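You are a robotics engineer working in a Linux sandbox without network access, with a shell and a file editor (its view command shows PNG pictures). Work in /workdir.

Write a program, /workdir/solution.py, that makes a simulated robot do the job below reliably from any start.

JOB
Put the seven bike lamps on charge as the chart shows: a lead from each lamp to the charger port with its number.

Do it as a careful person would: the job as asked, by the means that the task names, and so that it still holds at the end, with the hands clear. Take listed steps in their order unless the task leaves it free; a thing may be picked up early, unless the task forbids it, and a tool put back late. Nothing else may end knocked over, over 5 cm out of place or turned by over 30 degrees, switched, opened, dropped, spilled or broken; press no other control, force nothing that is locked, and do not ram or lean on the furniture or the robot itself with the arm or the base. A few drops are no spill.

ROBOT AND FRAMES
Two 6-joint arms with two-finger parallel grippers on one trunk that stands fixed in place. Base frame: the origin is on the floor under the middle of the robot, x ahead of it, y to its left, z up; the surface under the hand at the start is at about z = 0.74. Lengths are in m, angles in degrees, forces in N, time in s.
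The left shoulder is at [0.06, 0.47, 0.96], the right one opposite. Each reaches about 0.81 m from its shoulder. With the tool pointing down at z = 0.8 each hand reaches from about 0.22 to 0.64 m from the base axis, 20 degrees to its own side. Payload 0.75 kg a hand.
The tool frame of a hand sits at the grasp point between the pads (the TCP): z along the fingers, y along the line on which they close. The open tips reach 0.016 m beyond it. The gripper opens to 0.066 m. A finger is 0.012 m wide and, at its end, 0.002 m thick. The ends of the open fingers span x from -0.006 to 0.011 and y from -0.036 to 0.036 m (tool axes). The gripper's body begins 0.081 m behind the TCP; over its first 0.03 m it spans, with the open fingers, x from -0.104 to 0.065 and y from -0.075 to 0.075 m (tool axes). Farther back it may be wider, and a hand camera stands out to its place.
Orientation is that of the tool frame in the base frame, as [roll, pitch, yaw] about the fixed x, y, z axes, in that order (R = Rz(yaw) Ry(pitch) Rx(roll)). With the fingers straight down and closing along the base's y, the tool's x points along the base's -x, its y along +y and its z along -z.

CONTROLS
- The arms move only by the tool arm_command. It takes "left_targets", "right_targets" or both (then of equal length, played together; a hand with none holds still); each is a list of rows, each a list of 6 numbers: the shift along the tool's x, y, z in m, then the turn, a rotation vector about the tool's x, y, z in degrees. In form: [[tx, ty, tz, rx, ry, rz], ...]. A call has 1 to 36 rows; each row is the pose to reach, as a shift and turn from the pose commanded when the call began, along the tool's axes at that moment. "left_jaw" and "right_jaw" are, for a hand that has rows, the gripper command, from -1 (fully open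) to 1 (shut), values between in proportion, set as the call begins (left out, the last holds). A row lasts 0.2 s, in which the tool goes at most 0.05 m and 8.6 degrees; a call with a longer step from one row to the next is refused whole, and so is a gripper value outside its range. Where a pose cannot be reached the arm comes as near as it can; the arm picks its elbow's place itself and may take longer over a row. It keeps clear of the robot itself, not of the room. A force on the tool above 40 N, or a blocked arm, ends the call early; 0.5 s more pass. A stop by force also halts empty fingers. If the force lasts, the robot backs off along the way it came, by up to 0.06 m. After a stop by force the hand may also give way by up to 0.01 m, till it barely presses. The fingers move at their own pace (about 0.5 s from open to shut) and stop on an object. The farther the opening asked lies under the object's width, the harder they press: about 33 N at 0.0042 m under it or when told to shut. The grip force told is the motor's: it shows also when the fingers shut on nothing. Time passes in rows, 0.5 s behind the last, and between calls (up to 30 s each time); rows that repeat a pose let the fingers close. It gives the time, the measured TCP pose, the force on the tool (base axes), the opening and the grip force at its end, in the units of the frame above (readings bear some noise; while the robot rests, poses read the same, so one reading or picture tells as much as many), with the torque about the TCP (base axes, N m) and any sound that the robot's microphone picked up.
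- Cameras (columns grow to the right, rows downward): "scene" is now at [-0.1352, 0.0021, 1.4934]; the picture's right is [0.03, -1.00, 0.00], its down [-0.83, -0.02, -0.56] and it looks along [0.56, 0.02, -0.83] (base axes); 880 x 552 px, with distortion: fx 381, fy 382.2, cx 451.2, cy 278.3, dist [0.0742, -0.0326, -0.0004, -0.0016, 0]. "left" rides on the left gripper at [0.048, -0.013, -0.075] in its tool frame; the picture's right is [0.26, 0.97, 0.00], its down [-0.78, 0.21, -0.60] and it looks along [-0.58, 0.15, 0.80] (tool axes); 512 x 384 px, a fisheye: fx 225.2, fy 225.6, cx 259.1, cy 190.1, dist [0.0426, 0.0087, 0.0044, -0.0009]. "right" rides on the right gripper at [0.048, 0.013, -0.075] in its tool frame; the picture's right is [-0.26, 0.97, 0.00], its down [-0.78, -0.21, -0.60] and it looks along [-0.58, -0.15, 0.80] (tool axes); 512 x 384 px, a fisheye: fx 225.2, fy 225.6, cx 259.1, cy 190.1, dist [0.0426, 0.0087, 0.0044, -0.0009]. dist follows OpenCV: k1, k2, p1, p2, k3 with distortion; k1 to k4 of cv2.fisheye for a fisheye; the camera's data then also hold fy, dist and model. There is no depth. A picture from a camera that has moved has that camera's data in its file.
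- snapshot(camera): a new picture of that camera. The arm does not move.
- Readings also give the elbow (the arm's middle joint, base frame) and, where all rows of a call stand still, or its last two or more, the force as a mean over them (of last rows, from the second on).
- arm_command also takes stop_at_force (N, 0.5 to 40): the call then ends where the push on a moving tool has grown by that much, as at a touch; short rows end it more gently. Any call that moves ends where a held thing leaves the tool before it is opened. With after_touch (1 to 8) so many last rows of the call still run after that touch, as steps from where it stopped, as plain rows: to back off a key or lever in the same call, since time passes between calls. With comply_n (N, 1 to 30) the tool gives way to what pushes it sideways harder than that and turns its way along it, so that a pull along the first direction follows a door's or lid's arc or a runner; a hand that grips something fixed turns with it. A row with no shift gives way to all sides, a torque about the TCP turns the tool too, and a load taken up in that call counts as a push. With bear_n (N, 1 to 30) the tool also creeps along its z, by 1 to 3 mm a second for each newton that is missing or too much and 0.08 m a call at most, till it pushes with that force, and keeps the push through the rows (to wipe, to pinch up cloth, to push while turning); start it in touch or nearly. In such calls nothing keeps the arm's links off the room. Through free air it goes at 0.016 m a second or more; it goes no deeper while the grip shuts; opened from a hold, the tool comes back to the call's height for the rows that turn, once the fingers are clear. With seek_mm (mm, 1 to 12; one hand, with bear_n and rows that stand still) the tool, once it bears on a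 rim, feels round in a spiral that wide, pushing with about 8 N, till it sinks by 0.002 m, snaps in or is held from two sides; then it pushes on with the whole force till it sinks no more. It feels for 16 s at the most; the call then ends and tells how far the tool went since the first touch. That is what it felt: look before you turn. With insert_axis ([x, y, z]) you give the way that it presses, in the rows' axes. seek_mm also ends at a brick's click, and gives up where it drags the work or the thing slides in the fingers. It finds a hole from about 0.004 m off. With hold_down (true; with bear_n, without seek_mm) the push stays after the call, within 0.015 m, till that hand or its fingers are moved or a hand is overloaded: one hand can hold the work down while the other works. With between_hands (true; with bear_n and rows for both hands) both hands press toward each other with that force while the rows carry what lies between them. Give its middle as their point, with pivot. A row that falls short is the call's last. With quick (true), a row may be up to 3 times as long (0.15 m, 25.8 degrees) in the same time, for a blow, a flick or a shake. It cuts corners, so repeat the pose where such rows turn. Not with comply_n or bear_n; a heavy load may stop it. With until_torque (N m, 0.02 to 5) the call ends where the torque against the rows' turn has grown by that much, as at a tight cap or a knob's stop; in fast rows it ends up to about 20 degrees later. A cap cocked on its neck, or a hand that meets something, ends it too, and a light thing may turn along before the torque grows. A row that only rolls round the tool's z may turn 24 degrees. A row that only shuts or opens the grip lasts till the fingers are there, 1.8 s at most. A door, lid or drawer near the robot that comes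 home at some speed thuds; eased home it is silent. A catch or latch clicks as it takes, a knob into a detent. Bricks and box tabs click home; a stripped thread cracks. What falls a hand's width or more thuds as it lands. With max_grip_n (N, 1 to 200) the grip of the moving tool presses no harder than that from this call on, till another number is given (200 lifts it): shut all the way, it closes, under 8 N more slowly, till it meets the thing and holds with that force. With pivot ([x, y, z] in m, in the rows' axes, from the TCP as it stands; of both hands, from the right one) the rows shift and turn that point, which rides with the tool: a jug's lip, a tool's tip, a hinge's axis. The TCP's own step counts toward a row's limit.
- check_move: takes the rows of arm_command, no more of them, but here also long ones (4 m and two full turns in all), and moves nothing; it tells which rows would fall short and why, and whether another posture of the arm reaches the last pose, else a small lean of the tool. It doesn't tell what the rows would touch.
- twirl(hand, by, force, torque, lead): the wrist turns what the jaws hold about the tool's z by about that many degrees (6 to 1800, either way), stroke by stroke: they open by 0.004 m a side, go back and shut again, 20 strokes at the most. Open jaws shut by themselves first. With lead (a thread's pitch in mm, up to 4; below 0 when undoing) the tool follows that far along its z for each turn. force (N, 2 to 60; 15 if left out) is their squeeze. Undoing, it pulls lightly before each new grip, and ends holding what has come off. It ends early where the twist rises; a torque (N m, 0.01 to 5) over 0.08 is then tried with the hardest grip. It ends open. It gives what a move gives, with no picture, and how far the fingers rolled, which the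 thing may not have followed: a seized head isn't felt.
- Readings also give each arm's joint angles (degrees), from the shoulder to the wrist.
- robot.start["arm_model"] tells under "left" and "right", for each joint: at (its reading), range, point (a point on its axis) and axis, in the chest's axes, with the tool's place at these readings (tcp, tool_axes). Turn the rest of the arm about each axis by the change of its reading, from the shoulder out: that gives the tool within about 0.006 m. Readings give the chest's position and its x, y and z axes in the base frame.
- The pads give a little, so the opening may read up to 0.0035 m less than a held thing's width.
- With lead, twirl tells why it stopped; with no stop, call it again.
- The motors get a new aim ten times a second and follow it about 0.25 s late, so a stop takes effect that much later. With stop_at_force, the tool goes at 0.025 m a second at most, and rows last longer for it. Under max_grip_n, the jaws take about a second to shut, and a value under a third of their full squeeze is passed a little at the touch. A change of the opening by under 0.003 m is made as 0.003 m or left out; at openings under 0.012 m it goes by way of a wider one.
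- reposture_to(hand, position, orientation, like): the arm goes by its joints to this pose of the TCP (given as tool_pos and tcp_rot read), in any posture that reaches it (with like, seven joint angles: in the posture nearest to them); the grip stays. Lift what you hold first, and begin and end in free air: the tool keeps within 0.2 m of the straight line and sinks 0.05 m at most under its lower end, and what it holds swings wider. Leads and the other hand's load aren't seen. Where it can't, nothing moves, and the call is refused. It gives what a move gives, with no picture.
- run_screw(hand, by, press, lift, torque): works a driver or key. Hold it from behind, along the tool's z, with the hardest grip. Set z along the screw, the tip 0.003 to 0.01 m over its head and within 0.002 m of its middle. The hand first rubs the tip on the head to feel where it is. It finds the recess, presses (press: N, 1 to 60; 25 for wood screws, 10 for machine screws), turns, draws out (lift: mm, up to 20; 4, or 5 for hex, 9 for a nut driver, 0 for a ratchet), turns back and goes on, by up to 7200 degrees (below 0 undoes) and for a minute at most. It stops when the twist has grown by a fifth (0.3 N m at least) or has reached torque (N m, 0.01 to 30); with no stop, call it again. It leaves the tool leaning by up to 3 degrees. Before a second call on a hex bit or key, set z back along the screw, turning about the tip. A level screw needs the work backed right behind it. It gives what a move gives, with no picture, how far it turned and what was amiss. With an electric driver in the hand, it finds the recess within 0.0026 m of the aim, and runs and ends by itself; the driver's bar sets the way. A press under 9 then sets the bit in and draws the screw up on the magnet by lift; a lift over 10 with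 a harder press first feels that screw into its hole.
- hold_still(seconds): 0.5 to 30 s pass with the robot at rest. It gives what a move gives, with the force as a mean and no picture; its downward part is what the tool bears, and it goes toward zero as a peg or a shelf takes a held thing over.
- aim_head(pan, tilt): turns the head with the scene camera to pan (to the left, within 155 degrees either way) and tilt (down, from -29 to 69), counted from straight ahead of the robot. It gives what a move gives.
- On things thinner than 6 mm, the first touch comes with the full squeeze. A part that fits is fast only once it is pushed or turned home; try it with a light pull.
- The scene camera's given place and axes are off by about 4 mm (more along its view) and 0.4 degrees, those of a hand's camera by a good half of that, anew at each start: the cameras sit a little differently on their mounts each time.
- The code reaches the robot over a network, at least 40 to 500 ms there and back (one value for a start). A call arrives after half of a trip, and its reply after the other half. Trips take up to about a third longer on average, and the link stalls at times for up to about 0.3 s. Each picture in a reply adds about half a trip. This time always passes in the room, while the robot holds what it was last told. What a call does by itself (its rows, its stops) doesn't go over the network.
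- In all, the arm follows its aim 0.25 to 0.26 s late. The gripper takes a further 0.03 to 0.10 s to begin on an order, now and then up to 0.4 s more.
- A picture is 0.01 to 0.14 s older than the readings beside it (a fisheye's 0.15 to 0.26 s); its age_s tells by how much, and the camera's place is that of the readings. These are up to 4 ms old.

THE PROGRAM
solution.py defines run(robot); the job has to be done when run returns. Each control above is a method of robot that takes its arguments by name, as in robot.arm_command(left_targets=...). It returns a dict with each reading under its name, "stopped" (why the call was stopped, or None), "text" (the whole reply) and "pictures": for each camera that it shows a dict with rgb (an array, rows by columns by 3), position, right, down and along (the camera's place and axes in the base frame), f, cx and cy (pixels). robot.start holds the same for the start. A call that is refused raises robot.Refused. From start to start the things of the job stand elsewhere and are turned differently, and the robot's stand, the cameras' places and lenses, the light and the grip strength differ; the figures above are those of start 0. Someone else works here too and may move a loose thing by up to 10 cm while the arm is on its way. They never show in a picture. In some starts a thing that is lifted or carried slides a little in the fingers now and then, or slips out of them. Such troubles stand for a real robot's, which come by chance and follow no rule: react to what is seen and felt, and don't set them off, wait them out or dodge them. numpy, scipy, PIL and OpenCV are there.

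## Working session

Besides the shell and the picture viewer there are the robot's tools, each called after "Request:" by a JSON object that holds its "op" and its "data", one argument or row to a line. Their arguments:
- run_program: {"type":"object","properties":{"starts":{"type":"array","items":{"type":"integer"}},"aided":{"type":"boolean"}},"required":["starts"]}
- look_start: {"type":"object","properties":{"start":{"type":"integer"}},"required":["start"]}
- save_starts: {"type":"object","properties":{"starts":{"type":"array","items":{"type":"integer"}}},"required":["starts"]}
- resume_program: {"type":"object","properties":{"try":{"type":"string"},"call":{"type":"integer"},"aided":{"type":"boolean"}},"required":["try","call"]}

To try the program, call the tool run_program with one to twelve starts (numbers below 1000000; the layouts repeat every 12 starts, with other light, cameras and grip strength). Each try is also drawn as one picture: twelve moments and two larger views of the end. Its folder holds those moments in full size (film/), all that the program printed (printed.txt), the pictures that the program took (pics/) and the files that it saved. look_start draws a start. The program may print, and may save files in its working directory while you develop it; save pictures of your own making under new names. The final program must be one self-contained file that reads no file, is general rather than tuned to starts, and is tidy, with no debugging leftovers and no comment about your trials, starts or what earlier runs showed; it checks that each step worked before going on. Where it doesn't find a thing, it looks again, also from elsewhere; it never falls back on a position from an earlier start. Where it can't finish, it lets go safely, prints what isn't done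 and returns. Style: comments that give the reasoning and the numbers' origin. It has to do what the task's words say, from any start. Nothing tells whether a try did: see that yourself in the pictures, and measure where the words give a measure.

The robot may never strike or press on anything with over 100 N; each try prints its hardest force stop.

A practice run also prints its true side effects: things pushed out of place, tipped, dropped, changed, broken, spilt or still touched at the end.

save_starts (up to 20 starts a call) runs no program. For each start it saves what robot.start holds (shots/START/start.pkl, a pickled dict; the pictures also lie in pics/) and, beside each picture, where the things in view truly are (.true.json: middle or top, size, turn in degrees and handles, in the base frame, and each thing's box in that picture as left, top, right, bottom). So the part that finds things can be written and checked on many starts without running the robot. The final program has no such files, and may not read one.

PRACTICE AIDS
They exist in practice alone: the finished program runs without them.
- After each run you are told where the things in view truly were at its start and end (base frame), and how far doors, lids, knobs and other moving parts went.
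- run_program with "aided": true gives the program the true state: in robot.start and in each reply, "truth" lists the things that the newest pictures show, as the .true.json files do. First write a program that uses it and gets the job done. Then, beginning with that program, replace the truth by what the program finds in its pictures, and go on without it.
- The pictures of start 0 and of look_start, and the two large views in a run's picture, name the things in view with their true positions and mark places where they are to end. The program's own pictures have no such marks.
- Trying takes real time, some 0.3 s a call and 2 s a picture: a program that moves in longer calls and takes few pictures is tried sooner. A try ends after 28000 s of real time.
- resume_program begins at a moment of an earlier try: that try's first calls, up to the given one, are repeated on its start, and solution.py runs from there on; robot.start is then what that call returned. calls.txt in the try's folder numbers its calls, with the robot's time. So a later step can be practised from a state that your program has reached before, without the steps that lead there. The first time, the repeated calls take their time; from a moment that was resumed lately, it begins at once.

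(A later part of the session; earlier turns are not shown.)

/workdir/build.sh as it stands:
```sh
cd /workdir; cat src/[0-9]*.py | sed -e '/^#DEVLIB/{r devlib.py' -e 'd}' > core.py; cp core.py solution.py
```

View /tmp/a.png

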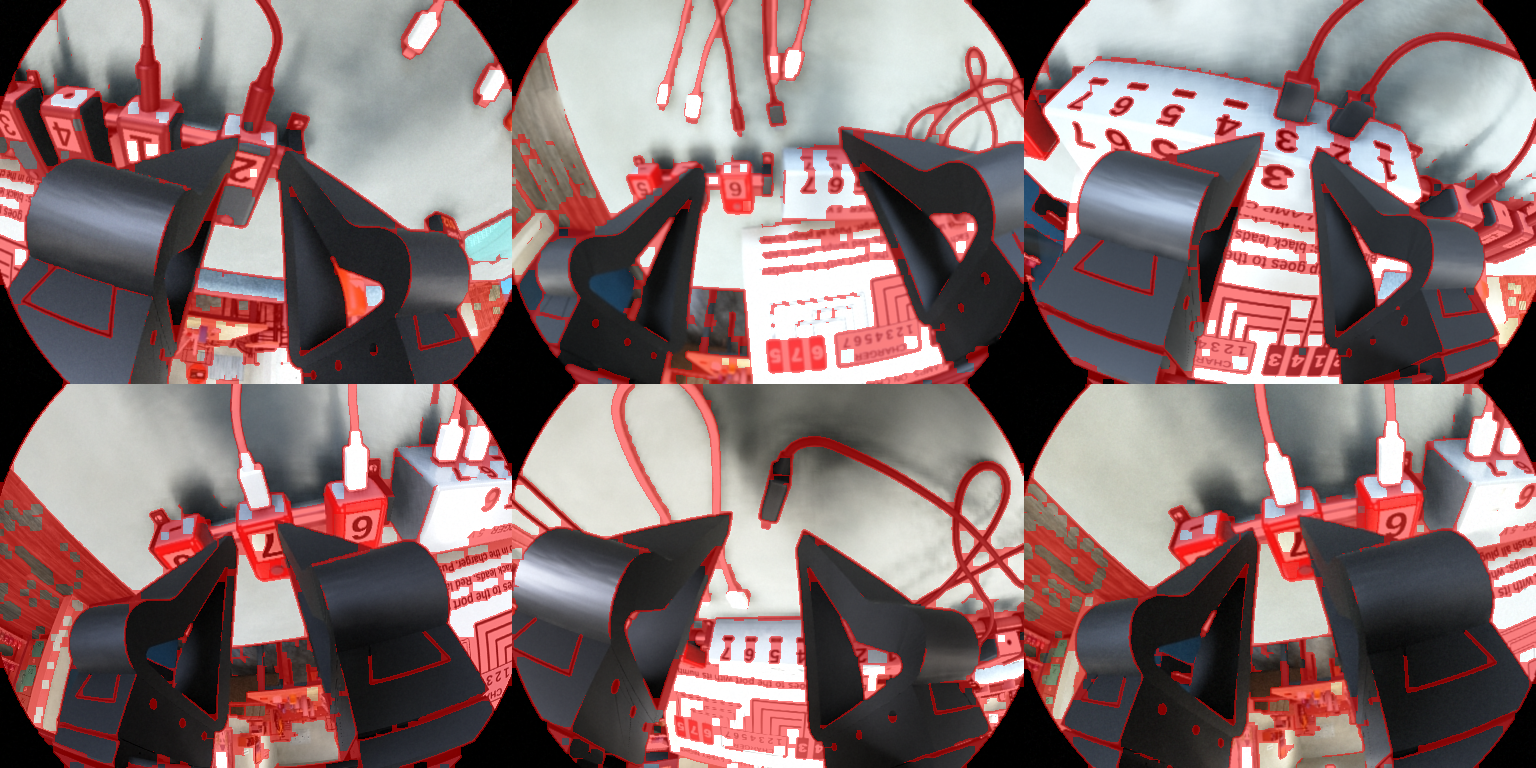

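```bash
cd /workdir && sh build.sh && wc -l solution.py core.py && rm -rf src_023 && cp -r src src_023 && cp core.py core023.py && grep -n "DEV" src/*.py | head -40 && grep -n "PATIENCE" src/*.py
```

```text
  1786 solution.py
  1786 core.py
  3572 total
src/1_geometry.py:13:#DEVLIB
src/1_geometry.py:14:N = dev.start_number(); LIMIT = 5700  #DEV
src/1_geometry.py:15:VAR = {}  #DEV
src/4_plugs.py:184:    log('   held', kind.name, 'match %.2f' % match, x)  #DEV
src/6_hand.py:72:        if 'heard' in self.reply: log('   HEARD', self.reply['heard'])  #DEV
src/6_hand.py:73:        if self.reply['stopped'] and 'stop_at_force' not in options: log('   STOP', self.side, self.reply['stopped'][:110])  #DEV
src/6_hand.py:74:        if 'out of reach' in self.reply['text']: log('   SHORT', re.search('row .*', self.reply['text'])[0][:110])  #DEV
src/6_hand.py:86:            log('   NO RESYNC')  #DEV
src/8_job.py:34:    log('spot', '%.1f' % best[0], best[1] * [1e3, 1e3, 1])  #DEV
src/8_job.py:84:            log('station', self.station.origin * 1000, self.station.heading, score)  #DEV
src/8_job.py:100:            log('calibrate', hand.side, len(hand.marks))  #DEV
src/8_job.py:127:        log('view', '%.3f %.3f' % (x, y), ' '.join('%s(%.0f,%.0f,%.0f)%.2f' % (k.name[0] + k.name[-1], p[0] * 1e3, p[1] * 1e3, p[2], c) for k, p, c in found if c > 0.6))  #DEV
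src/8_job.py:151:        log('ports', self.ports + 1, 'leads', [(p.kind.name, p.place[:2] * 1000) for p in self.plugs()])  #DEV
src/8_job.py:179:                if apart(place, other.place) > 0.006: log('   moved', other.kind.name, other.place * [1e3, 1e3, 1], place * [1e3, 1e3, 1], '%.2f' % credit)  #DEV
src/8_job.py:181:        if plug not in matched: log('   NOT FOUND', plug.kind.name, plug.place * [1e3, 1e3, 1])  #DEV
src/8_job.py:222:        log('hover', hand.side, plug.kind.name, grip, 'match %.2f' % match, (x[:3] - plug.place) * [1e3, 1e3, 1], 'at', x[:3] * [1e3, 1e3, 1], x[3:], hand.marks)  #DEV
src/8_job.py:247:        log('   clear', amounts, grips[best])  #DEV
src/8_job.py:263:        log('take', 'off', R.T @ (at - p) * 1000, 'dz %.1f' % ((at - p)[2] * 1000), 'gap %.1f' % (gap * 1000))  #DEV
src/8_job.py:296:            log('HOIST', plug.kind.name, less, bool(legs))  #DEV
src/8_job.py:377:        log('   tip', plug.topples, (hand.pose()[0] - start) * 1000)  #DEV
src/8_job.py:403:        self.robot.snapshot(camera='scene')  #DEV
src/8_job.py:416:        log('-- shift', [end.kind.name for end in (lead.plugs if whole else [plug])], wish, 't', max(h.reply['time'] for h in self.hands))  #DEV
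src/8_job.py:459:        log('  see', self.miss(hand.pose(), plug, held) * 1000, hand.marks, 't', hand.reply['time'])  #DEV
src/8_job.py:486:            log('   again', self.miss(hand.pose(), plug, held) * 1000)  #DEV
src/8_job.py:502:            log('  DRIVE', force, 'snap' if hand.snapped else 'no', miss * 1000, hand.reply[hand.side + '_wrist_force'], 'up %.1f' % (up * 1000))  #DEV
src/8_job.py:522:            log('  pull', force, self.miss(hand.pose(), plug, held) * 1000)  #DEV
src/8_job.py:536:            t0 = hand.reply['time']  #DEV
src/8_job.py:538:            log('  SEEK' if seek else '  PROBE', 'snap' if hand.snapped else 'no', miss * 1000, '%.1fs' % (hand.reply['time'] - t0))  #DEV
src/8_job.py:561:        log('  sitting', plug.kind.name, plug.socket, 'match %.2f' % match, x)  #DEV
src/8_job.py:587:        log('  regrip gap %.1f' % (hand.gap() * 1000), R.T @ (middle - p) * 1000)  #DEV
src/8_job.py:646:        log('RESTART', lead.plugs[0].kind.name)  #DEV
src/8_job.py:683:            log('ROOM', other.plugs[0].kind.name, 'stray' if stray else '', wish, [place * [1e3, 1e3, 1] for place in other.places()])  #DEV
src/8_job.py:696:            log('ready?', wide.kind.name, [place * [1e3, 1e3, 1] for place in lead.places()], hidden, awkward, crossed)  #DEV
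src/8_job.py:703:            log('NUDGE')  #DEV
src/8_job.py:710:            log('== connect', kind.name, 'socket', plug.socket, 'attempt', attempt, 't', max(h.reply['time'] for h in self.hands), 'real', dev.real())  #DEV
src/8_job.py:711:            if dev.real() > LIMIT: raise dev.Stop()  #DEV
src/8_job.py:716:            log('lean', cost, lean)  #DEV
src/8_job.py:755:                self.robot.snapshot(camera='scene')  #DEV
src/8_job.py:761:        log('CHECK')  #DEV
src/8_job.py:775:            log('DOUBTFUL', plug.kind.name, plug.socket)  #DEV
src/8_job.py:10:PATIENCE = 2800
src/8_job.py:667:        return max(hand.reply['time'] for hand in self.hands) > PATIENCE
```

Request:
{"op": "run_program", "data": {
  "starts": [114,115,116,117,118,119,120,121,122,123,124,125]
}}

```text
start 114: the program ran to its end; ended at 1168 s after 688 calls; force stops 0; side effects: none; picture: runs/023_start114/film.png
truly, at the start (base frame, m): black charging lead middle [0.266, 0.343, 0.742]; wide flat plug middle [0.385, 0.35, 0.745], turned -97.0 degrees; round plug middle [0.38, 0.308, 0.746], turned -97.0 degrees; black charging lead middle [0.321, 0.159, 0.742]; wide flat plug middle [0.447, 0.163, 0.745], turned -87.0 degrees; round plug middle [0.426, 0.131, 0.746], turned -95.0 degrees; black charging lead middle [0.34, 0.08, 0.742]; wide flat plug middle [0.457, 0.056, 0.745], turned -108.0 degrees; round plug middle [0.442, 0.018, 0.746], turned -113.0 degrees; black charging lead middle [0.361, -0.157, 0.743]; wide flat plug middle [0.479, -0.162, 0.745], turned -99.0 degrees; round plug middle [0.472, -0.203, 0.746], turned -103.0 degrees; white charging lead middle [0.365, 0.287, 0.742]; wide flat plug middle [0.486, 0.301, 0.745], turned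 -115.0 degrees; small flat plug middle [0.467, 0.264, 0.744], turned -115.0 degrees; white charging lead middle [0.319, -0.108, 0.743]
truly, at the end (base frame, m): black charging lead middle [0.427, 0.224, 0.772]; wide flat plug middle [0.506, 0.074, 0.77], turned -91.0 degrees; round plug middle [0.506, 0.369, 0.791], turned 86.0 degrees; black charging lead middle [0.42, 0.21, 0.761]; wide flat plug middle [0.506, 0.106, 0.77], turned -91.0 degrees; round plug middle [0.506, 0.31, 0.792], turned -89.0 degrees; black charging lead middle [0.41, 0.123, 0.758]; wide flat plug middle [0.506, 0.042, 0.77], turned -91.0 degrees; round plug middle [0.507, 0.19, 0.792], turned -90.0 degrees; black charging lead middle [0.415, 0.131, 0.771]; wide flat plug middle [0.506, 0.011, 0.77], turned -94.0 degrees; round plug middle [0.507, 0.25, 0.792], turned -90.0 degrees; white charging lead middle [0.356, -0.252, 0.756]; wide flat plug middle [0.365, -0.096, 0.75], turned -46.0 degrees; small flat plug middle [0.505, -0.29, 0.792], turned -91.0 degrees; white charging lead middle [0.406, -0.124, 0.758]
Setback: a small flat plug does not lie flat
Setback: a small flat plug does not lie flat
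time cap
Not done: lamp 5 not on charge.
sim 1167 {} real 5749

start 115: the program ran to its end; ended at 751 s after 466 calls; force stops 0; side effects: none; picture: runs/023_start115/film.png
truly, at the start (base frame, m): black charging lead middle [0.282, 0.292, 0.742]; wide flat plug middle [0.379, 0.362, 0.745], turned -64.0 degrees; round plug middle [0.397, 0.324, 0.746], turned -64.0 degrees; black charging lead middle [0.29, 0.06, 0.742]; wide flat plug middle [0.382, 0.136, 0.745], turned -61.0 degrees; round plug middle [0.403, 0.099, 0.746], turned -61.0 degrees; black charging lead middle [0.363, 0.119, 0.744]; wide flat plug middle [0.48, 0.135, 0.745], turned -96.0 degrees; round plug middle [0.475, 0.093, 0.746], turned -96.0 degrees; black charging lead middle [0.287, -0.104, 0.744]; wide flat plug middle [0.395, -0.152, 0.746], turned -129.0 degrees; round plug middle [0.372, -0.19, 0.746], turned -123.0 degrees; white charging lead middle [0.363, 0.285, 0.744]; wide flat plug middle [0.483, 0.266, 0.745], turned -121.0 degrees; small flat plug middle [0.461, 0.23, 0.744], turned -121.0 degrees; white charging lead middle [0.354, -0.102, 0.743]
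truly, at the end (base frame, m): black charging lead middle [0.429, 0.224, 0.774]; wide flat plug middle [0.506, 0.074, 0.77], turned -91.0 degrees; round plug middle [0.506, 0.37, 0.792], turned 94.0 degrees; black charging lead middle [0.41, 0.123, 0.757]; wide flat plug middle [0.506, 0.042, 0.77], turned -91.0 degrees; round plug middle [0.505, 0.19, 0.791], turned -91.0 degrees; black charging lead middle [0.423, 0.209, 0.767]; wide flat plug middle [0.506, 0.106, 0.77], turned -91.0 degrees; round plug middle [0.507, 0.31, 0.792], turned -90.0 degrees; black charging lead middle [0.417, 0.127, 0.771]; wide flat plug middle [0.506, 0.01, 0.77], turned -91.0 degrees; round plug middle [0.507, 0.25, 0.792], turned -90.0 degrees; white charging lead middle [0.413, -0.159, 0.764]; wide flat plug middle [0.505, -0.022, 0.771], turned -88.0 degrees; small flat plug middle [0.505, -0.29, 0.791], turned -90.0 degrees; white charging lead middle [0.394, -0.112, 0.757]
All seven lamps are on charge.
sim 751 {} real 3616

start 116: the program ran to its end; ended at 806 s after 468 calls; force stops 0; side effects: none; picture: runs/023_start116/film.png
truly, at the start (base frame, m): black charging lead middle [0.387, 0.312, 0.742]; wide flat plug middle [0.501, 0.347, 0.745], turned -83.0 degrees; round plug middle [0.506, 0.306, 0.746], turned -83.0 degrees; black charging lead middle [0.293, 0.185, 0.743]; wide flat plug middle [0.405, 0.145, 0.745], turned -118.0 degrees; round plug middle [0.384, 0.108, 0.746], turned -120.0 degrees; black charging lead middle [0.318, 0.069, 0.742]; wide flat plug middle [0.434, 0.042, 0.745], turned -113.0 degrees; round plug middle [0.418, 0.004, 0.746], turned -113.0 degrees; black charging lead middle [0.339, -0.133, 0.742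]; wide flat plug middle [0.456, -0.138, 0.745], turned -101.0 degrees; round plug middle [0.45, -0.179, 0.746], turned -103.0 degrees; white charging lead middle [0.348, 0.204, 0.743]; wide flat plug middle [0.451, 0.245, 0.745], turned -87.0 degrees; small flat plug middle [0.474, 0.205, 0.744], turned -80.0 degrees; white charging lead middle [0.327, -0.068, 0.743]
truly, at the end (base frame, m): black charging lead middle [0.425, 0.221, 0.773]; wide flat plug middle [0.506, 0.074, 0.77], turned -91.0 degrees; round plug middle [0.506, 0.37, 0.792], turned 91.0 degrees; black charging lead middle [0.421, 0.211, 0.761]; wide flat plug middle [0.506, 0.106, 0.77], turned -91.0 degrees; round plug middle [0.507, 0.31, 0.792], turned -90.0 degrees; black charging lead middle [0.41, 0.122, 0.756]; wide flat plug middle [0.506, 0.042, 0.77], turned -91.0 degrees; round plug middle [0.506, 0.19, 0.792], turned -89.0 degrees; black charging lead middle [0.416, 0.13, 0.772]; wide flat plug middle [0.506, 0.011, 0.77], turned -93.0 degrees; round plug middle [0.507, 0.25, 0.792], turned -90.0 degrees; white charging lead middle [0.413, -0.156, 0.766]; wide flat plug middle [0.506, -0.022, 0.771], turned -90.0 degrees; small flat plug middle [0.505, -0.29, 0.792], turned -91.0 degrees; white charging lead middle [0.393, -0.115, 0.758]
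All seven lamps are on charge.
sim 806 {} real 3844

start 117: the program ran to its end; ended at 869 s after 476 calls; force stops 0; side effects: none; picture: runs/023_start117/film.png
truly, at the start (base frame, m): black charging lead middle [0.333, 0.39, 0.742]; wide flat plug middle [0.452, 0.389, 0.745], turned -100.0 degrees; round plug middle [0.445, 0.348, 0.746], turned -100.0 degrees; black charging lead middle [0.305, 0.13, 0.742]; wide flat plug middle [0.426, 0.162, 0.745], turned -73.0 degrees; round plug middle [0.415, 0.129, 0.746], turned -82.0 degrees; black charging lead middle [0.333, 0.051, 0.742]; wide flat plug middle [0.448, 0.078, 0.745], turned -84.0 degrees; round plug middle [0.452, 0.037, 0.746], turned -88.0 degrees; black charging lead middle [0.358, -0.197, 0.742]; wide flat plug middle [0.45, -0.142, 0.745], turned -80.0 degrees; round plug middle [0.485, -0.174, 0.746], turned -73.0 degrees; white charging lead middle [0.384, 0.19, 0.742]; wide flat plug middle [0.495, 0.233, 0.745], turned -79.0 degrees; small flat plug middle [0.502, 0.191, 0.744], turned -79.0 degrees; white charging lead middle [0.283, -0.057, 0.742]
truly, at the end (base frame, m): black charging lead middle [0.426, 0.224, 0.774]; wide flat plug middle [0.506, 0.074, 0.77], turned -91.0 degrees; round plug middle [0.505, 0.37, 0.791], turned 90.0 degrees; black charging lead middle [0.425, 0.213, 0.754]; wide flat plug middle [0.506, 0.107, 0.77], turned -94.0 degrees; round plug middle [0.506, 0.31, 0.791], turned -90.0 degrees; black charging lead middle [0.411, 0.122, 0.757]; wide flat plug middle [0.506, 0.042, 0.77], turned -90.0 degrees; round plug middle [0.507, 0.19, 0.792], turned -90.0 degrees; black charging lead middle [0.416, 0.13, 0.773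]; wide flat plug middle [0.505, 0.011, 0.77], turned -93.0 degrees; round plug middle [0.507, 0.25, 0.792], turned -90.0 degrees; white charging lead middle [0.413, -0.156, 0.767]; wide flat plug middle [0.505, -0.022, 0.771], turned -90.0 degrees; small flat plug middle [0.505, -0.29, 0.792], turned -91.0 degrees; white charging lead middle [0.394, -0.116, 0.759]
All seven lamps are on charge.
sim 868 {} real 3886

start 118: the program ran to its end; ended at 694 s after 446 calls; force stops 0; side effects: none; picture: runs/023_start118/film.png
truly, at the start (base frame, m): black charging lead middle [0.308, 0.41, 0.742]; wide flat plug middle [0.419, 0.366, 0.745], turned -122.0 degrees; round plug middle [0.396, 0.33, 0.746], turned -122.0 degrees; black charging lead middle [0.323, 0.165, 0.742]; wide flat plug middle [0.44, 0.141, 0.745], turned -112.0 degrees; round plug middle [0.425, 0.102, 0.746], turned -112.0 degrees; black charging lead middle [0.283, 0.053, 0.742]; wide flat plug middle [0.41, 0.047, 0.745], turned -100.0 degrees; round plug middle [0.386, 0.018, 0.746], turned -93.0 degrees; black charging lead middle [0.311, -0.177, 0.742]; wide flat plug middle [0.426, -0.147, 0.745], turned -86.0 degrees; round plug middle [0.429, -0.189, 0.746], turned -86.0 degrees; white charging lead middle [0.349, 0.265, 0.742]; wide flat plug middle [0.465, 0.24, 0.745], turned -112.0 degrees; small flat plug middle [0.448, 0.201, 0.744], turned -112.0 degrees; white charging lead middle [0.342, -0.03, 0.742]
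truly, at the end (base frame, m): black charging lead middle [0.429, 0.225, 0.768]; wide flat plug middle [0.506, 0.074, 0.77], turned -91.0 degrees; round plug middle [0.507, 0.37, 0.792], turned 90.0 degrees; black charging lead middle [0.421, 0.21, 0.761]; wide flat plug middle [0.506, 0.106, 0.77], turned -91.0 degrees; round plug middle [0.507, 0.31, 0.792], turned -90.0 degrees; black charging lead middle [0.41, 0.122, 0.759]; wide flat plug middle [0.506, 0.042, 0.77], turned -91.0 degrees; round plug middle [0.506, 0.19, 0.792], turned -90.0 degrees; black charging lead middle [0.415, 0.128, 0.77]; wide flat plug middle [0.506, 0.011, 0.77], turned -93.0 degrees; round plug middle [0.507, 0.25, 0.793], turned -89.0 degrees; white charging lead middle [0.418, -0.153, 0.767]; wide flat plug middle [0.506, -0.022, 0.77], turned -90.0 degrees; small flat plug middle [0.504, -0.289, 0.792], turned 86.0 degrees; white charging lead middle [0.394, -0.112, 0.757]
All seven lamps are on charge.
sim 693 {} real 3370

start 119: the program ran to its end; ended at 847 s after 459 calls; force stops 0; side effects: none; picture: runs/023_start119/film.png
truly, at the start (base frame, m): black charging lead middle [0.301, 0.308, 0.742]; wide flat plug middle [0.418, 0.325, 0.745], turned -92.0 degrees; round plug middle [0.417, 0.283, 0.746], turned -92.0 degrees; black charging lead middle [0.353, 0.147, 0.742]; wide flat plug middle [0.472, 0.151, 0.745], turned -98.0 degrees; round plug middle [0.466, 0.109, 0.746], turned -98.0 degrees; black charging lead middle [0.325, 0.034, 0.742]; wide flat plug middle [0.444, 0.029, 0.745], turned -102.0 degrees; round plug middle [0.435, -0.012, 0.746], turned -102.0 degrees; black charging lead middle [0.349, -0.16, 0.743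]; wide flat plug middle [0.462, -0.152, 0.745], turned -96.0 degrees; round plug middle [0.469, -0.193, 0.746], turned -98.0 degrees; white charging lead middle [0.379, 0.246, 0.742]; wide flat plug middle [0.5, 0.231, 0.745], turned -119.0 degrees; small flat plug middle [0.479, 0.194, 0.744], turned -119.0 degrees; white charging lead middle [0.307, -0.102, 0.743]
truly, at the end (base frame, m): black charging lead middle [0.42, 0.209, 0.762]; wide flat plug middle [0.506, 0.106, 0.77], turned -91.0 degrees; round plug middle [0.507, 0.31, 0.792], turned -90.0 degrees; black charging lead middle [0.411, 0.123, 0.756]; wide flat plug middle [0.506, 0.042, 0.77], turned -91.0 degrees; round plug middle [0.506, 0.19, 0.792], turned -90.0 degrees; black charging lead middle [0.433, 0.133, 0.768]; wide flat plug middle [0.506, 0.01, 0.77], turned -91.0 degrees; round plug middle [0.506, 0.25, 0.792], turned -90.0 degrees; black charging lead middle [0.425, 0.219, 0.766]; wide flat plug middle [0.506, 0.074, 0.77], turned -91.0 degrees; round plug middle [0.507, 0.37, 0.792], turned -90.0 degrees; white charging lead middle [0.413, -0.158, 0.766]; wide flat plug middle [0.506, -0.022, 0.771], turned -90.0 degrees; small flat plug middle [0.505, -0.29, 0.792], turned -91.0 degrees; white charging lead middle [0.405, -0.119, 0.76]
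All seven lamps are on charge.
sim 846 {} real 3810

start 120: the program ran to its end; ended at 774 s after 480 calls; force stops 0; side effects: none; picture: runs/023_start120/film.png
truly, at the start (base frame, m): black charging lead middle [0.313, 0.258, 0.743]; wide flat plug middle [0.4, 0.34, 0.745], turned -54.0 degrees; round plug middle [0.423, 0.305, 0.746], turned -57.0 degrees; black charging lead middle [0.298, 0.153, 0.744]; wide flat plug middle [0.422, 0.128, 0.745], turned -103.0 degrees; round plug middle [0.392, 0.097, 0.746], turned -106.0 degrees; black charging lead middle [0.294, 0.06, 0.742]; wide flat plug middle [0.41, 0.033, 0.745], turned -113.0 degrees; round plug middle [0.394, -0.005, 0.746], turned -113.0 degrees; black charging lead middle [0.377, -0.213, 0.742]; wide flat plug middle [0.476, -0.162, 0.745], turned -59.0 degrees; round plug middle [0.498, -0.198, 0.746], turned -59.0 degrees; white charging lead middle [0.307, 0.195, 0.743]; wide flat plug middle [0.417, 0.219, 0.745], turned -88.0 degrees; small flat plug middle [0.43, 0.183, 0.744], turned -93.0 degrees; white charging lead middle [0.289, -0.092, 0.742]
truly, at the end (base frame, m): black charging lead middle [0.408, 0.216, 0.767]; wide flat plug middle [0.506, 0.106, 0.77], turned -92.0 degrees; round plug middle [0.505, 0.31, 0.792], turned 91.0 degrees; black charging lead middle [0.41, 0.124, 0.757]; wide flat plug middle [0.506, 0.042, 0.77], turned -92.0 degrees; round plug middle [0.506, 0.19, 0.791], turned -90.0 degrees; black charging lead middle [0.416, 0.13, 0.765]; wide flat plug middle [0.506, 0.01, 0.77], turned -92.0 degrees; round plug middle [0.505, 0.25, 0.792], turned -89.0 degrees; black charging lead middle [0.429, 0.225, 0.777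]; wide flat plug middle [0.506, 0.074, 0.77], turned -91.0 degrees; round plug middle [0.506, 0.37, 0.793], turned -90.0 degrees; white charging lead middle [0.413, -0.156, 0.766]; wide flat plug middle [0.506, -0.022, 0.771], turned -90.0 degrees; small flat plug middle [0.505, -0.29, 0.792], turned -91.0 degrees; white charging lead middle [0.393, -0.115, 0.758]
All seven lamps are on charge.
sim 774 {} real 3846

start 121: the program ran to its end; ended at 1189 s after 617 calls; force stops 0; side effects: none; picture: runs/023_start121/film.png
truly, at the start (base frame, m): black charging lead middle [0.311, 0.365, 0.743]; wide flat plug middle [0.446, 0.357, 0.745], turned -96.0 degrees; round plug middle [0.399, 0.323, 0.746], turned -90.0 degrees; black charging lead middle [0.344, 0.08, 0.742]; wide flat plug middle [0.43, 0.162, 0.745], turned -57.0 degrees; round plug middle [0.453, 0.127, 0.746], turned -57.0 degrees; black charging lead middle [0.293, -0.023, 0.743]; wide flat plug middle [0.403, 0.039, 0.745], turned -66.0 degrees; round plug middle [0.398, 0.003, 0.746], turned -62.0 degrees; black charging lead middle [0.343, -0.2, 0.742]; wide flat plug middle [0.437, -0.132, 0.745], turned -58.0 degrees; round plug middle [0.46, -0.168, 0.746], turned -58.0 degrees; white charging lead middle [0.358, 0.284, 0.742]; wide flat plug middle [0.474, 0.262, 0.745], turned -108.0 degrees; small flat plug middle [0.459, 0.224, 0.744], turned -114.0 degrees; white charging lead middle [0.328, -0.073, 0.742]
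truly, at the end (base frame, m): black charging lead middle [0.429, 0.225, 0.768]; wide flat plug middle [0.506, 0.074, 0.77], turned -91.0 degrees; round plug middle [0.507, 0.37, 0.792], turned 90.0 degrees; black charging lead middle [0.422, 0.209, 0.76]; wide flat plug middle [0.506, 0.106, 0.77], turned -91.0 degrees; round plug middle [0.507, 0.31, 0.792], turned -89.0 degrees; black charging lead middle [0.408, 0.122, 0.761]; wide flat plug middle [0.506, 0.042, 0.77], turned -91.0 degrees; round plug middle [0.506, 0.19, 0.792], turned -90.0 degrees; black charging lead middle [0.419, 0.126, 0.768]; wide flat plug middle [0.506, 0.01, 0.77], turned -90.0 degrees; round plug middle [0.507, 0.25, 0.792], turned -90.0 degrees; white charging lead middle [0.354, -0.222, 0.757]; wide flat plug middle [0.455, -0.197, 0.745], turned -86.0 degrees; small flat plug middle [0.447, -0.259, 0.752], turned 144.0 degrees; white charging lead middle [0.398, -0.12, 0.754]
Setback: a white wide plug would not go in
time cap
Not done: lamp 5 not on charge.
sim 1188 {} real 5883

start 122: the program ran to its end; ended at 1037 s after 534 calls; force stops 0; side effects: none; picture: runs/023_start122/film.png
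truly, at the start (base frame, m): black charging lead middle [0.346, 0.333, 0.742]; wide flat plug middle [0.454, 0.383, 0.745], turned -75.0 degrees; round plug middle [0.464, 0.343, 0.746], turned -75.0 degrees; black charging lead middle [0.333, 0.117, 0.742]; wide flat plug middle [0.451, 0.129, 0.745], turned -94.0 degrees; round plug middle [0.448, 0.087, 0.746], turned -94.0 degrees; black charging lead middle [0.329, -0.007, 0.742]; wide flat plug middle [0.436, 0.046, 0.745], turned -74.0 degrees; round plug middle [0.447, 0.005, 0.746], turned -74.0 degrees; black charging lead middle [0.353, -0.225, 0.743]; wide flat plug middle [0.446, -0.151, 0.745], turned -61.0 degrees; round plug middle [0.467, -0.187, 0.746], turned -61.0 degrees; white charging lead middle [0.317, 0.247, 0.742]; wide flat plug middle [0.435, 0.239, 0.745], turned -104.0 degrees; small flat plug middle [0.424, 0.198, 0.744], turned -104.0 degrees; white charging lead middle [0.353, -0.089, 0.742]
truly, at the end (base frame, m): black charging lead middle [0.443, 0.222, 0.774]; wide flat plug middle [0.506, 0.074, 0.77], turned -92.0 degrees; round plug middle [0.506, 0.37, 0.791], turned -91.0 degrees; black charging lead middle [0.42, 0.209, 0.76]; wide flat plug middle [0.506, 0.107, 0.77], turned -91.0 degrees; round plug middle [0.506, 0.31, 0.791], turned -89.0 degrees; black charging lead middle [0.41, 0.121, 0.756]; wide flat plug middle [0.506, 0.042, 0.77], turned -91.0 degrees; round plug middle [0.505, 0.19, 0.792], turned -89.0 degrees; black charging lead middle [0.417, 0.129, 0.772]; wide flat plug middle [0.506, 0.01, 0.77], turned -91.0 degrees; round plug middle [0.507, 0.25, 0.792], turned -90.0 degrees; white charging lead middle [0.412, -0.154, 0.765]; wide flat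 plug middle [0.506, -0.022, 0.771], turned -91.0 degrees; small flat plug middle [0.504, -0.289, 0.791], turned -93.0 degrees; white charging lead middle [0.394, -0.116, 0.758]
Setback: a round plug is hemmed in
All seven lamps are on charge.
sim 1036 {} real 4534

start 123: the program ran to its end; ended at 877 s after 547 calls; force stops 0; side effects: none; picture: runs/023_start123/film.png
truly, at the start (base frame, m): black charging lead middle [0.377, 0.302, 0.742]; wide flat plug middle [0.493, 0.325, 0.745], turned -89.0 degrees; round plug middle [0.495, 0.283, 0.746], turned -89.0 degrees; black charging lead middle [0.281, 0.108, 0.742]; wide flat plug middle [0.391, 0.152, 0.745], turned -78.0 degrees; round plug middle [0.4, 0.111, 0.746], turned -78.0 degrees; black charging lead middle [0.333, 0.013, 0.742]; wide flat plug middle [0.448, 0.044, 0.745], turned -85.0 degrees; round plug middle [0.452, 0.002, 0.746], turned -85.0 degrees; black charging lead middle [0.308, -0.205, 0.742]; wide flat plug middle [0.406, -0.137, 0.745], turned -65.0 degrees; round plug middle [0.423, -0.175, 0.746], turned -65.0 degrees; white charging lead middle [0.272, 0.184, 0.742]; wide flat plug middle [0.374, 0.245, 0.745], turned -69.0 degrees; small flat plug middle [0.388, 0.205, 0.744], turned -69.0 degrees; white charging lead middle [0.335, -0.083, 0.742]
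truly, at the end (base frame, m): black charging lead middle [0.426, 0.222, 0.775]; wide flat plug middle [0.506, 0.074, 0.77], turned -91.0 degrees; round plug middle [0.507, 0.37, 0.792], turned 91.0 degrees; black charging lead middle [0.421, 0.21, 0.762]; wide flat plug middle [0.506, 0.106, 0.77], turned -91.0 degrees; round plug middle [0.507, 0.31, 0.792], turned -89.0 degrees; black charging lead middle [0.41, 0.122, 0.757]; wide flat plug middle [0.506, 0.042, 0.77], turned -92.0 degrees; round plug middle [0.506, 0.19, 0.792], turned -89.0 degrees; black charging lead middle [0.418, 0.129, 0.772]; wide flat plug middle [0.506, 0.01, 0.77], turned -91.0 degrees; round plug middle [0.507, 0.25, 0.792], turned -90.0 degrees; white charging lead middle [0.413, -0.159, 0.764]; wide flat plug middle [0.506, -0.023, 0.771], turned -86.0 degrees; small flat plug middle [0.505, -0.29, 0.792], turned -90.0 degrees; white charging lead middle [0.394, -0.12, 0.758]
Setback: a round plug is hemmed in
All seven lamps are on charge.
sim 876 {} real 4129

start 124: the program ran to its end; ended at 896 s after 531 calls; force stops 1, the hardest at 42 N; side effects: none; picture: runs/023_start124/film.png
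truly, at the start (base frame, m): black charging lead middle [0.302, 0.287, 0.743]; wide flat plug middle [0.4, 0.354, 0.745], turned -66.0 degrees; round plug middle [0.417, 0.316, 0.746], turned -69.0 degrees; black charging lead middle [0.29, 0.187, 0.744]; wide flat plug middle [0.397, 0.135, 0.745], turned -124.0 degrees; round plug middle [0.373, 0.101, 0.746], turned -125.0 degrees; black charging lead middle [0.351, 0.035, 0.742]; wide flat plug middle [0.469, 0.056, 0.745], turned -90.0 degrees; round plug middle [0.469, 0.014, 0.746], turned -90.0 degrees; black charging lead middle [0.36, -0.164, 0.744]; wide flat plug middle [0.475, -0.129, 0.745], turned -81.0 degrees; round plug middle [0.478, -0.171, 0.746], turned -81.0 degrees; white charging lead middle [0.286, 0.236, 0.745]; wide flat plug middle [0.398, 0.264, 0.745], turned -86.0 degrees; small flat plug middle [0.405, 0.224, 0.744], turned -90.0 degrees; white charging lead middle [0.297, -0.104, 0.742]
truly, at the end (base frame, m): black charging lead middle [0.426, 0.223, 0.78]; wide flat plug middle [0.506, 0.074, 0.77], turned -91.0 degrees; round plug middle [0.506, 0.37, 0.793], turned 92.0 degrees; black charging lead middle [0.404, 0.213, 0.76]; wide flat plug middle [0.506, 0.106, 0.771], turned 90.0 degrees; round plug middle [0.507, 0.31, 0.792], turned 91.0 degrees; black charging lead middle [0.409, 0.123, 0.758]; wide flat plug middle [0.506, 0.042, 0.77], turned -92.0 degrees; round plug middle [0.507, 0.19, 0.792], turned -90.0 degrees; black charging lead middle [0.416, 0.128, 0.769]; wide flat plug middle [0.506, 0.01, 0.77], turned -91.0 degrees; round plug middle [0.507, 0.25, 0.792], turned -89.0 degrees; white charging lead middle [0.413, -0.155, 0.766]; wide flat plug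 middle [0.506, -0.022, 0.771], turned -90.0 degrees; small flat plug middle [0.505, -0.289, 0.792], turned -93.0 degrees; white charging lead middle [0.394, -0.117, 0.758]
All seven lamps are on charge.
sim 895 {} real 4116

start 125: the program ran to its end; ended at 1048 s after 612 calls; force stops 0; side effects: none; picture: runs/023_start125/film.png
truly, at the start (base frame, m): black charging lead middle [0.357, 0.381, 0.742]; wide flat plug middle [0.475, 0.394, 0.745], turned -94.0 degrees; round plug middle [0.472, 0.352, 0.746], turned -94.0 degrees; black charging lead middle [0.342, 0.078, 0.744]; wide flat plug middle [0.447, 0.146, 0.745], turned -67.0 degrees; round plug middle [0.451, 0.105, 0.746], turned -66.0 degrees; black charging lead middle [0.29, 0.008, 0.744]; wide flat plug middle [0.402, 0.048, 0.745], turned -83.0 degrees; round plug middle [0.41, 0.006, 0.746], turned -82.0 degrees; black charging lead middle [0.366, -0.165, 0.742]; wide flat plug middle [0.485, -0.157, 0.745], turned -96.0 degrees; round plug middle [0.481, -0.199, 0.746], turned -96.0 degrees; white charging lead middle [0.332, 0.187, 0.742]; wide flat plug middle [0.442, 0.233, 0.745], turned -77.0 degrees; small flat plug middle [0.45, 0.192, 0.744], turned -77.0 degrees; white charging lead middle [0.353, 0.01, 0.743]
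truly, at the end (base frame, m): black charging lead middle [0.416, 0.216, 0.767]; wide flat plug middle [0.506, 0.106, 0.77], turned -91.0 degrees; round plug middle [0.507, 0.31, 0.792], turned 90.0 degrees; black charging lead middle [0.445, 0.11, 0.759]; wide flat plug middle [0.506, 0.042, 0.77], turned 89.0 degrees; round plug middle [0.507, 0.19, 0.792], turned 90.0 degrees; black charging lead middle [0.43, 0.222, 0.778]; wide flat plug middle [0.506, 0.074, 0.77], turned -91.0 degrees; round plug middle [0.507, 0.37, 0.792], turned -90.0 degrees; black charging lead middle [0.419, 0.133, 0.768]; wide flat plug middle [0.505, 0.011, 0.77], turned -95.0 degrees; round plug middle [0.506, 0.25, 0.791], turned -89.0 degrees; white charging lead middle [0.413, -0.156, 0.766]; wide flat plug middle [0.505, -0.022, 0.771], turned -90.0 degrees; small flat plug middle [0.505, -0.29, 0.792], turned -91.0 degrees; white charging lead middle [0.407, -0.106, 0.76]
All seven lamps are on charge.
sim 1047 {} real 5226
```

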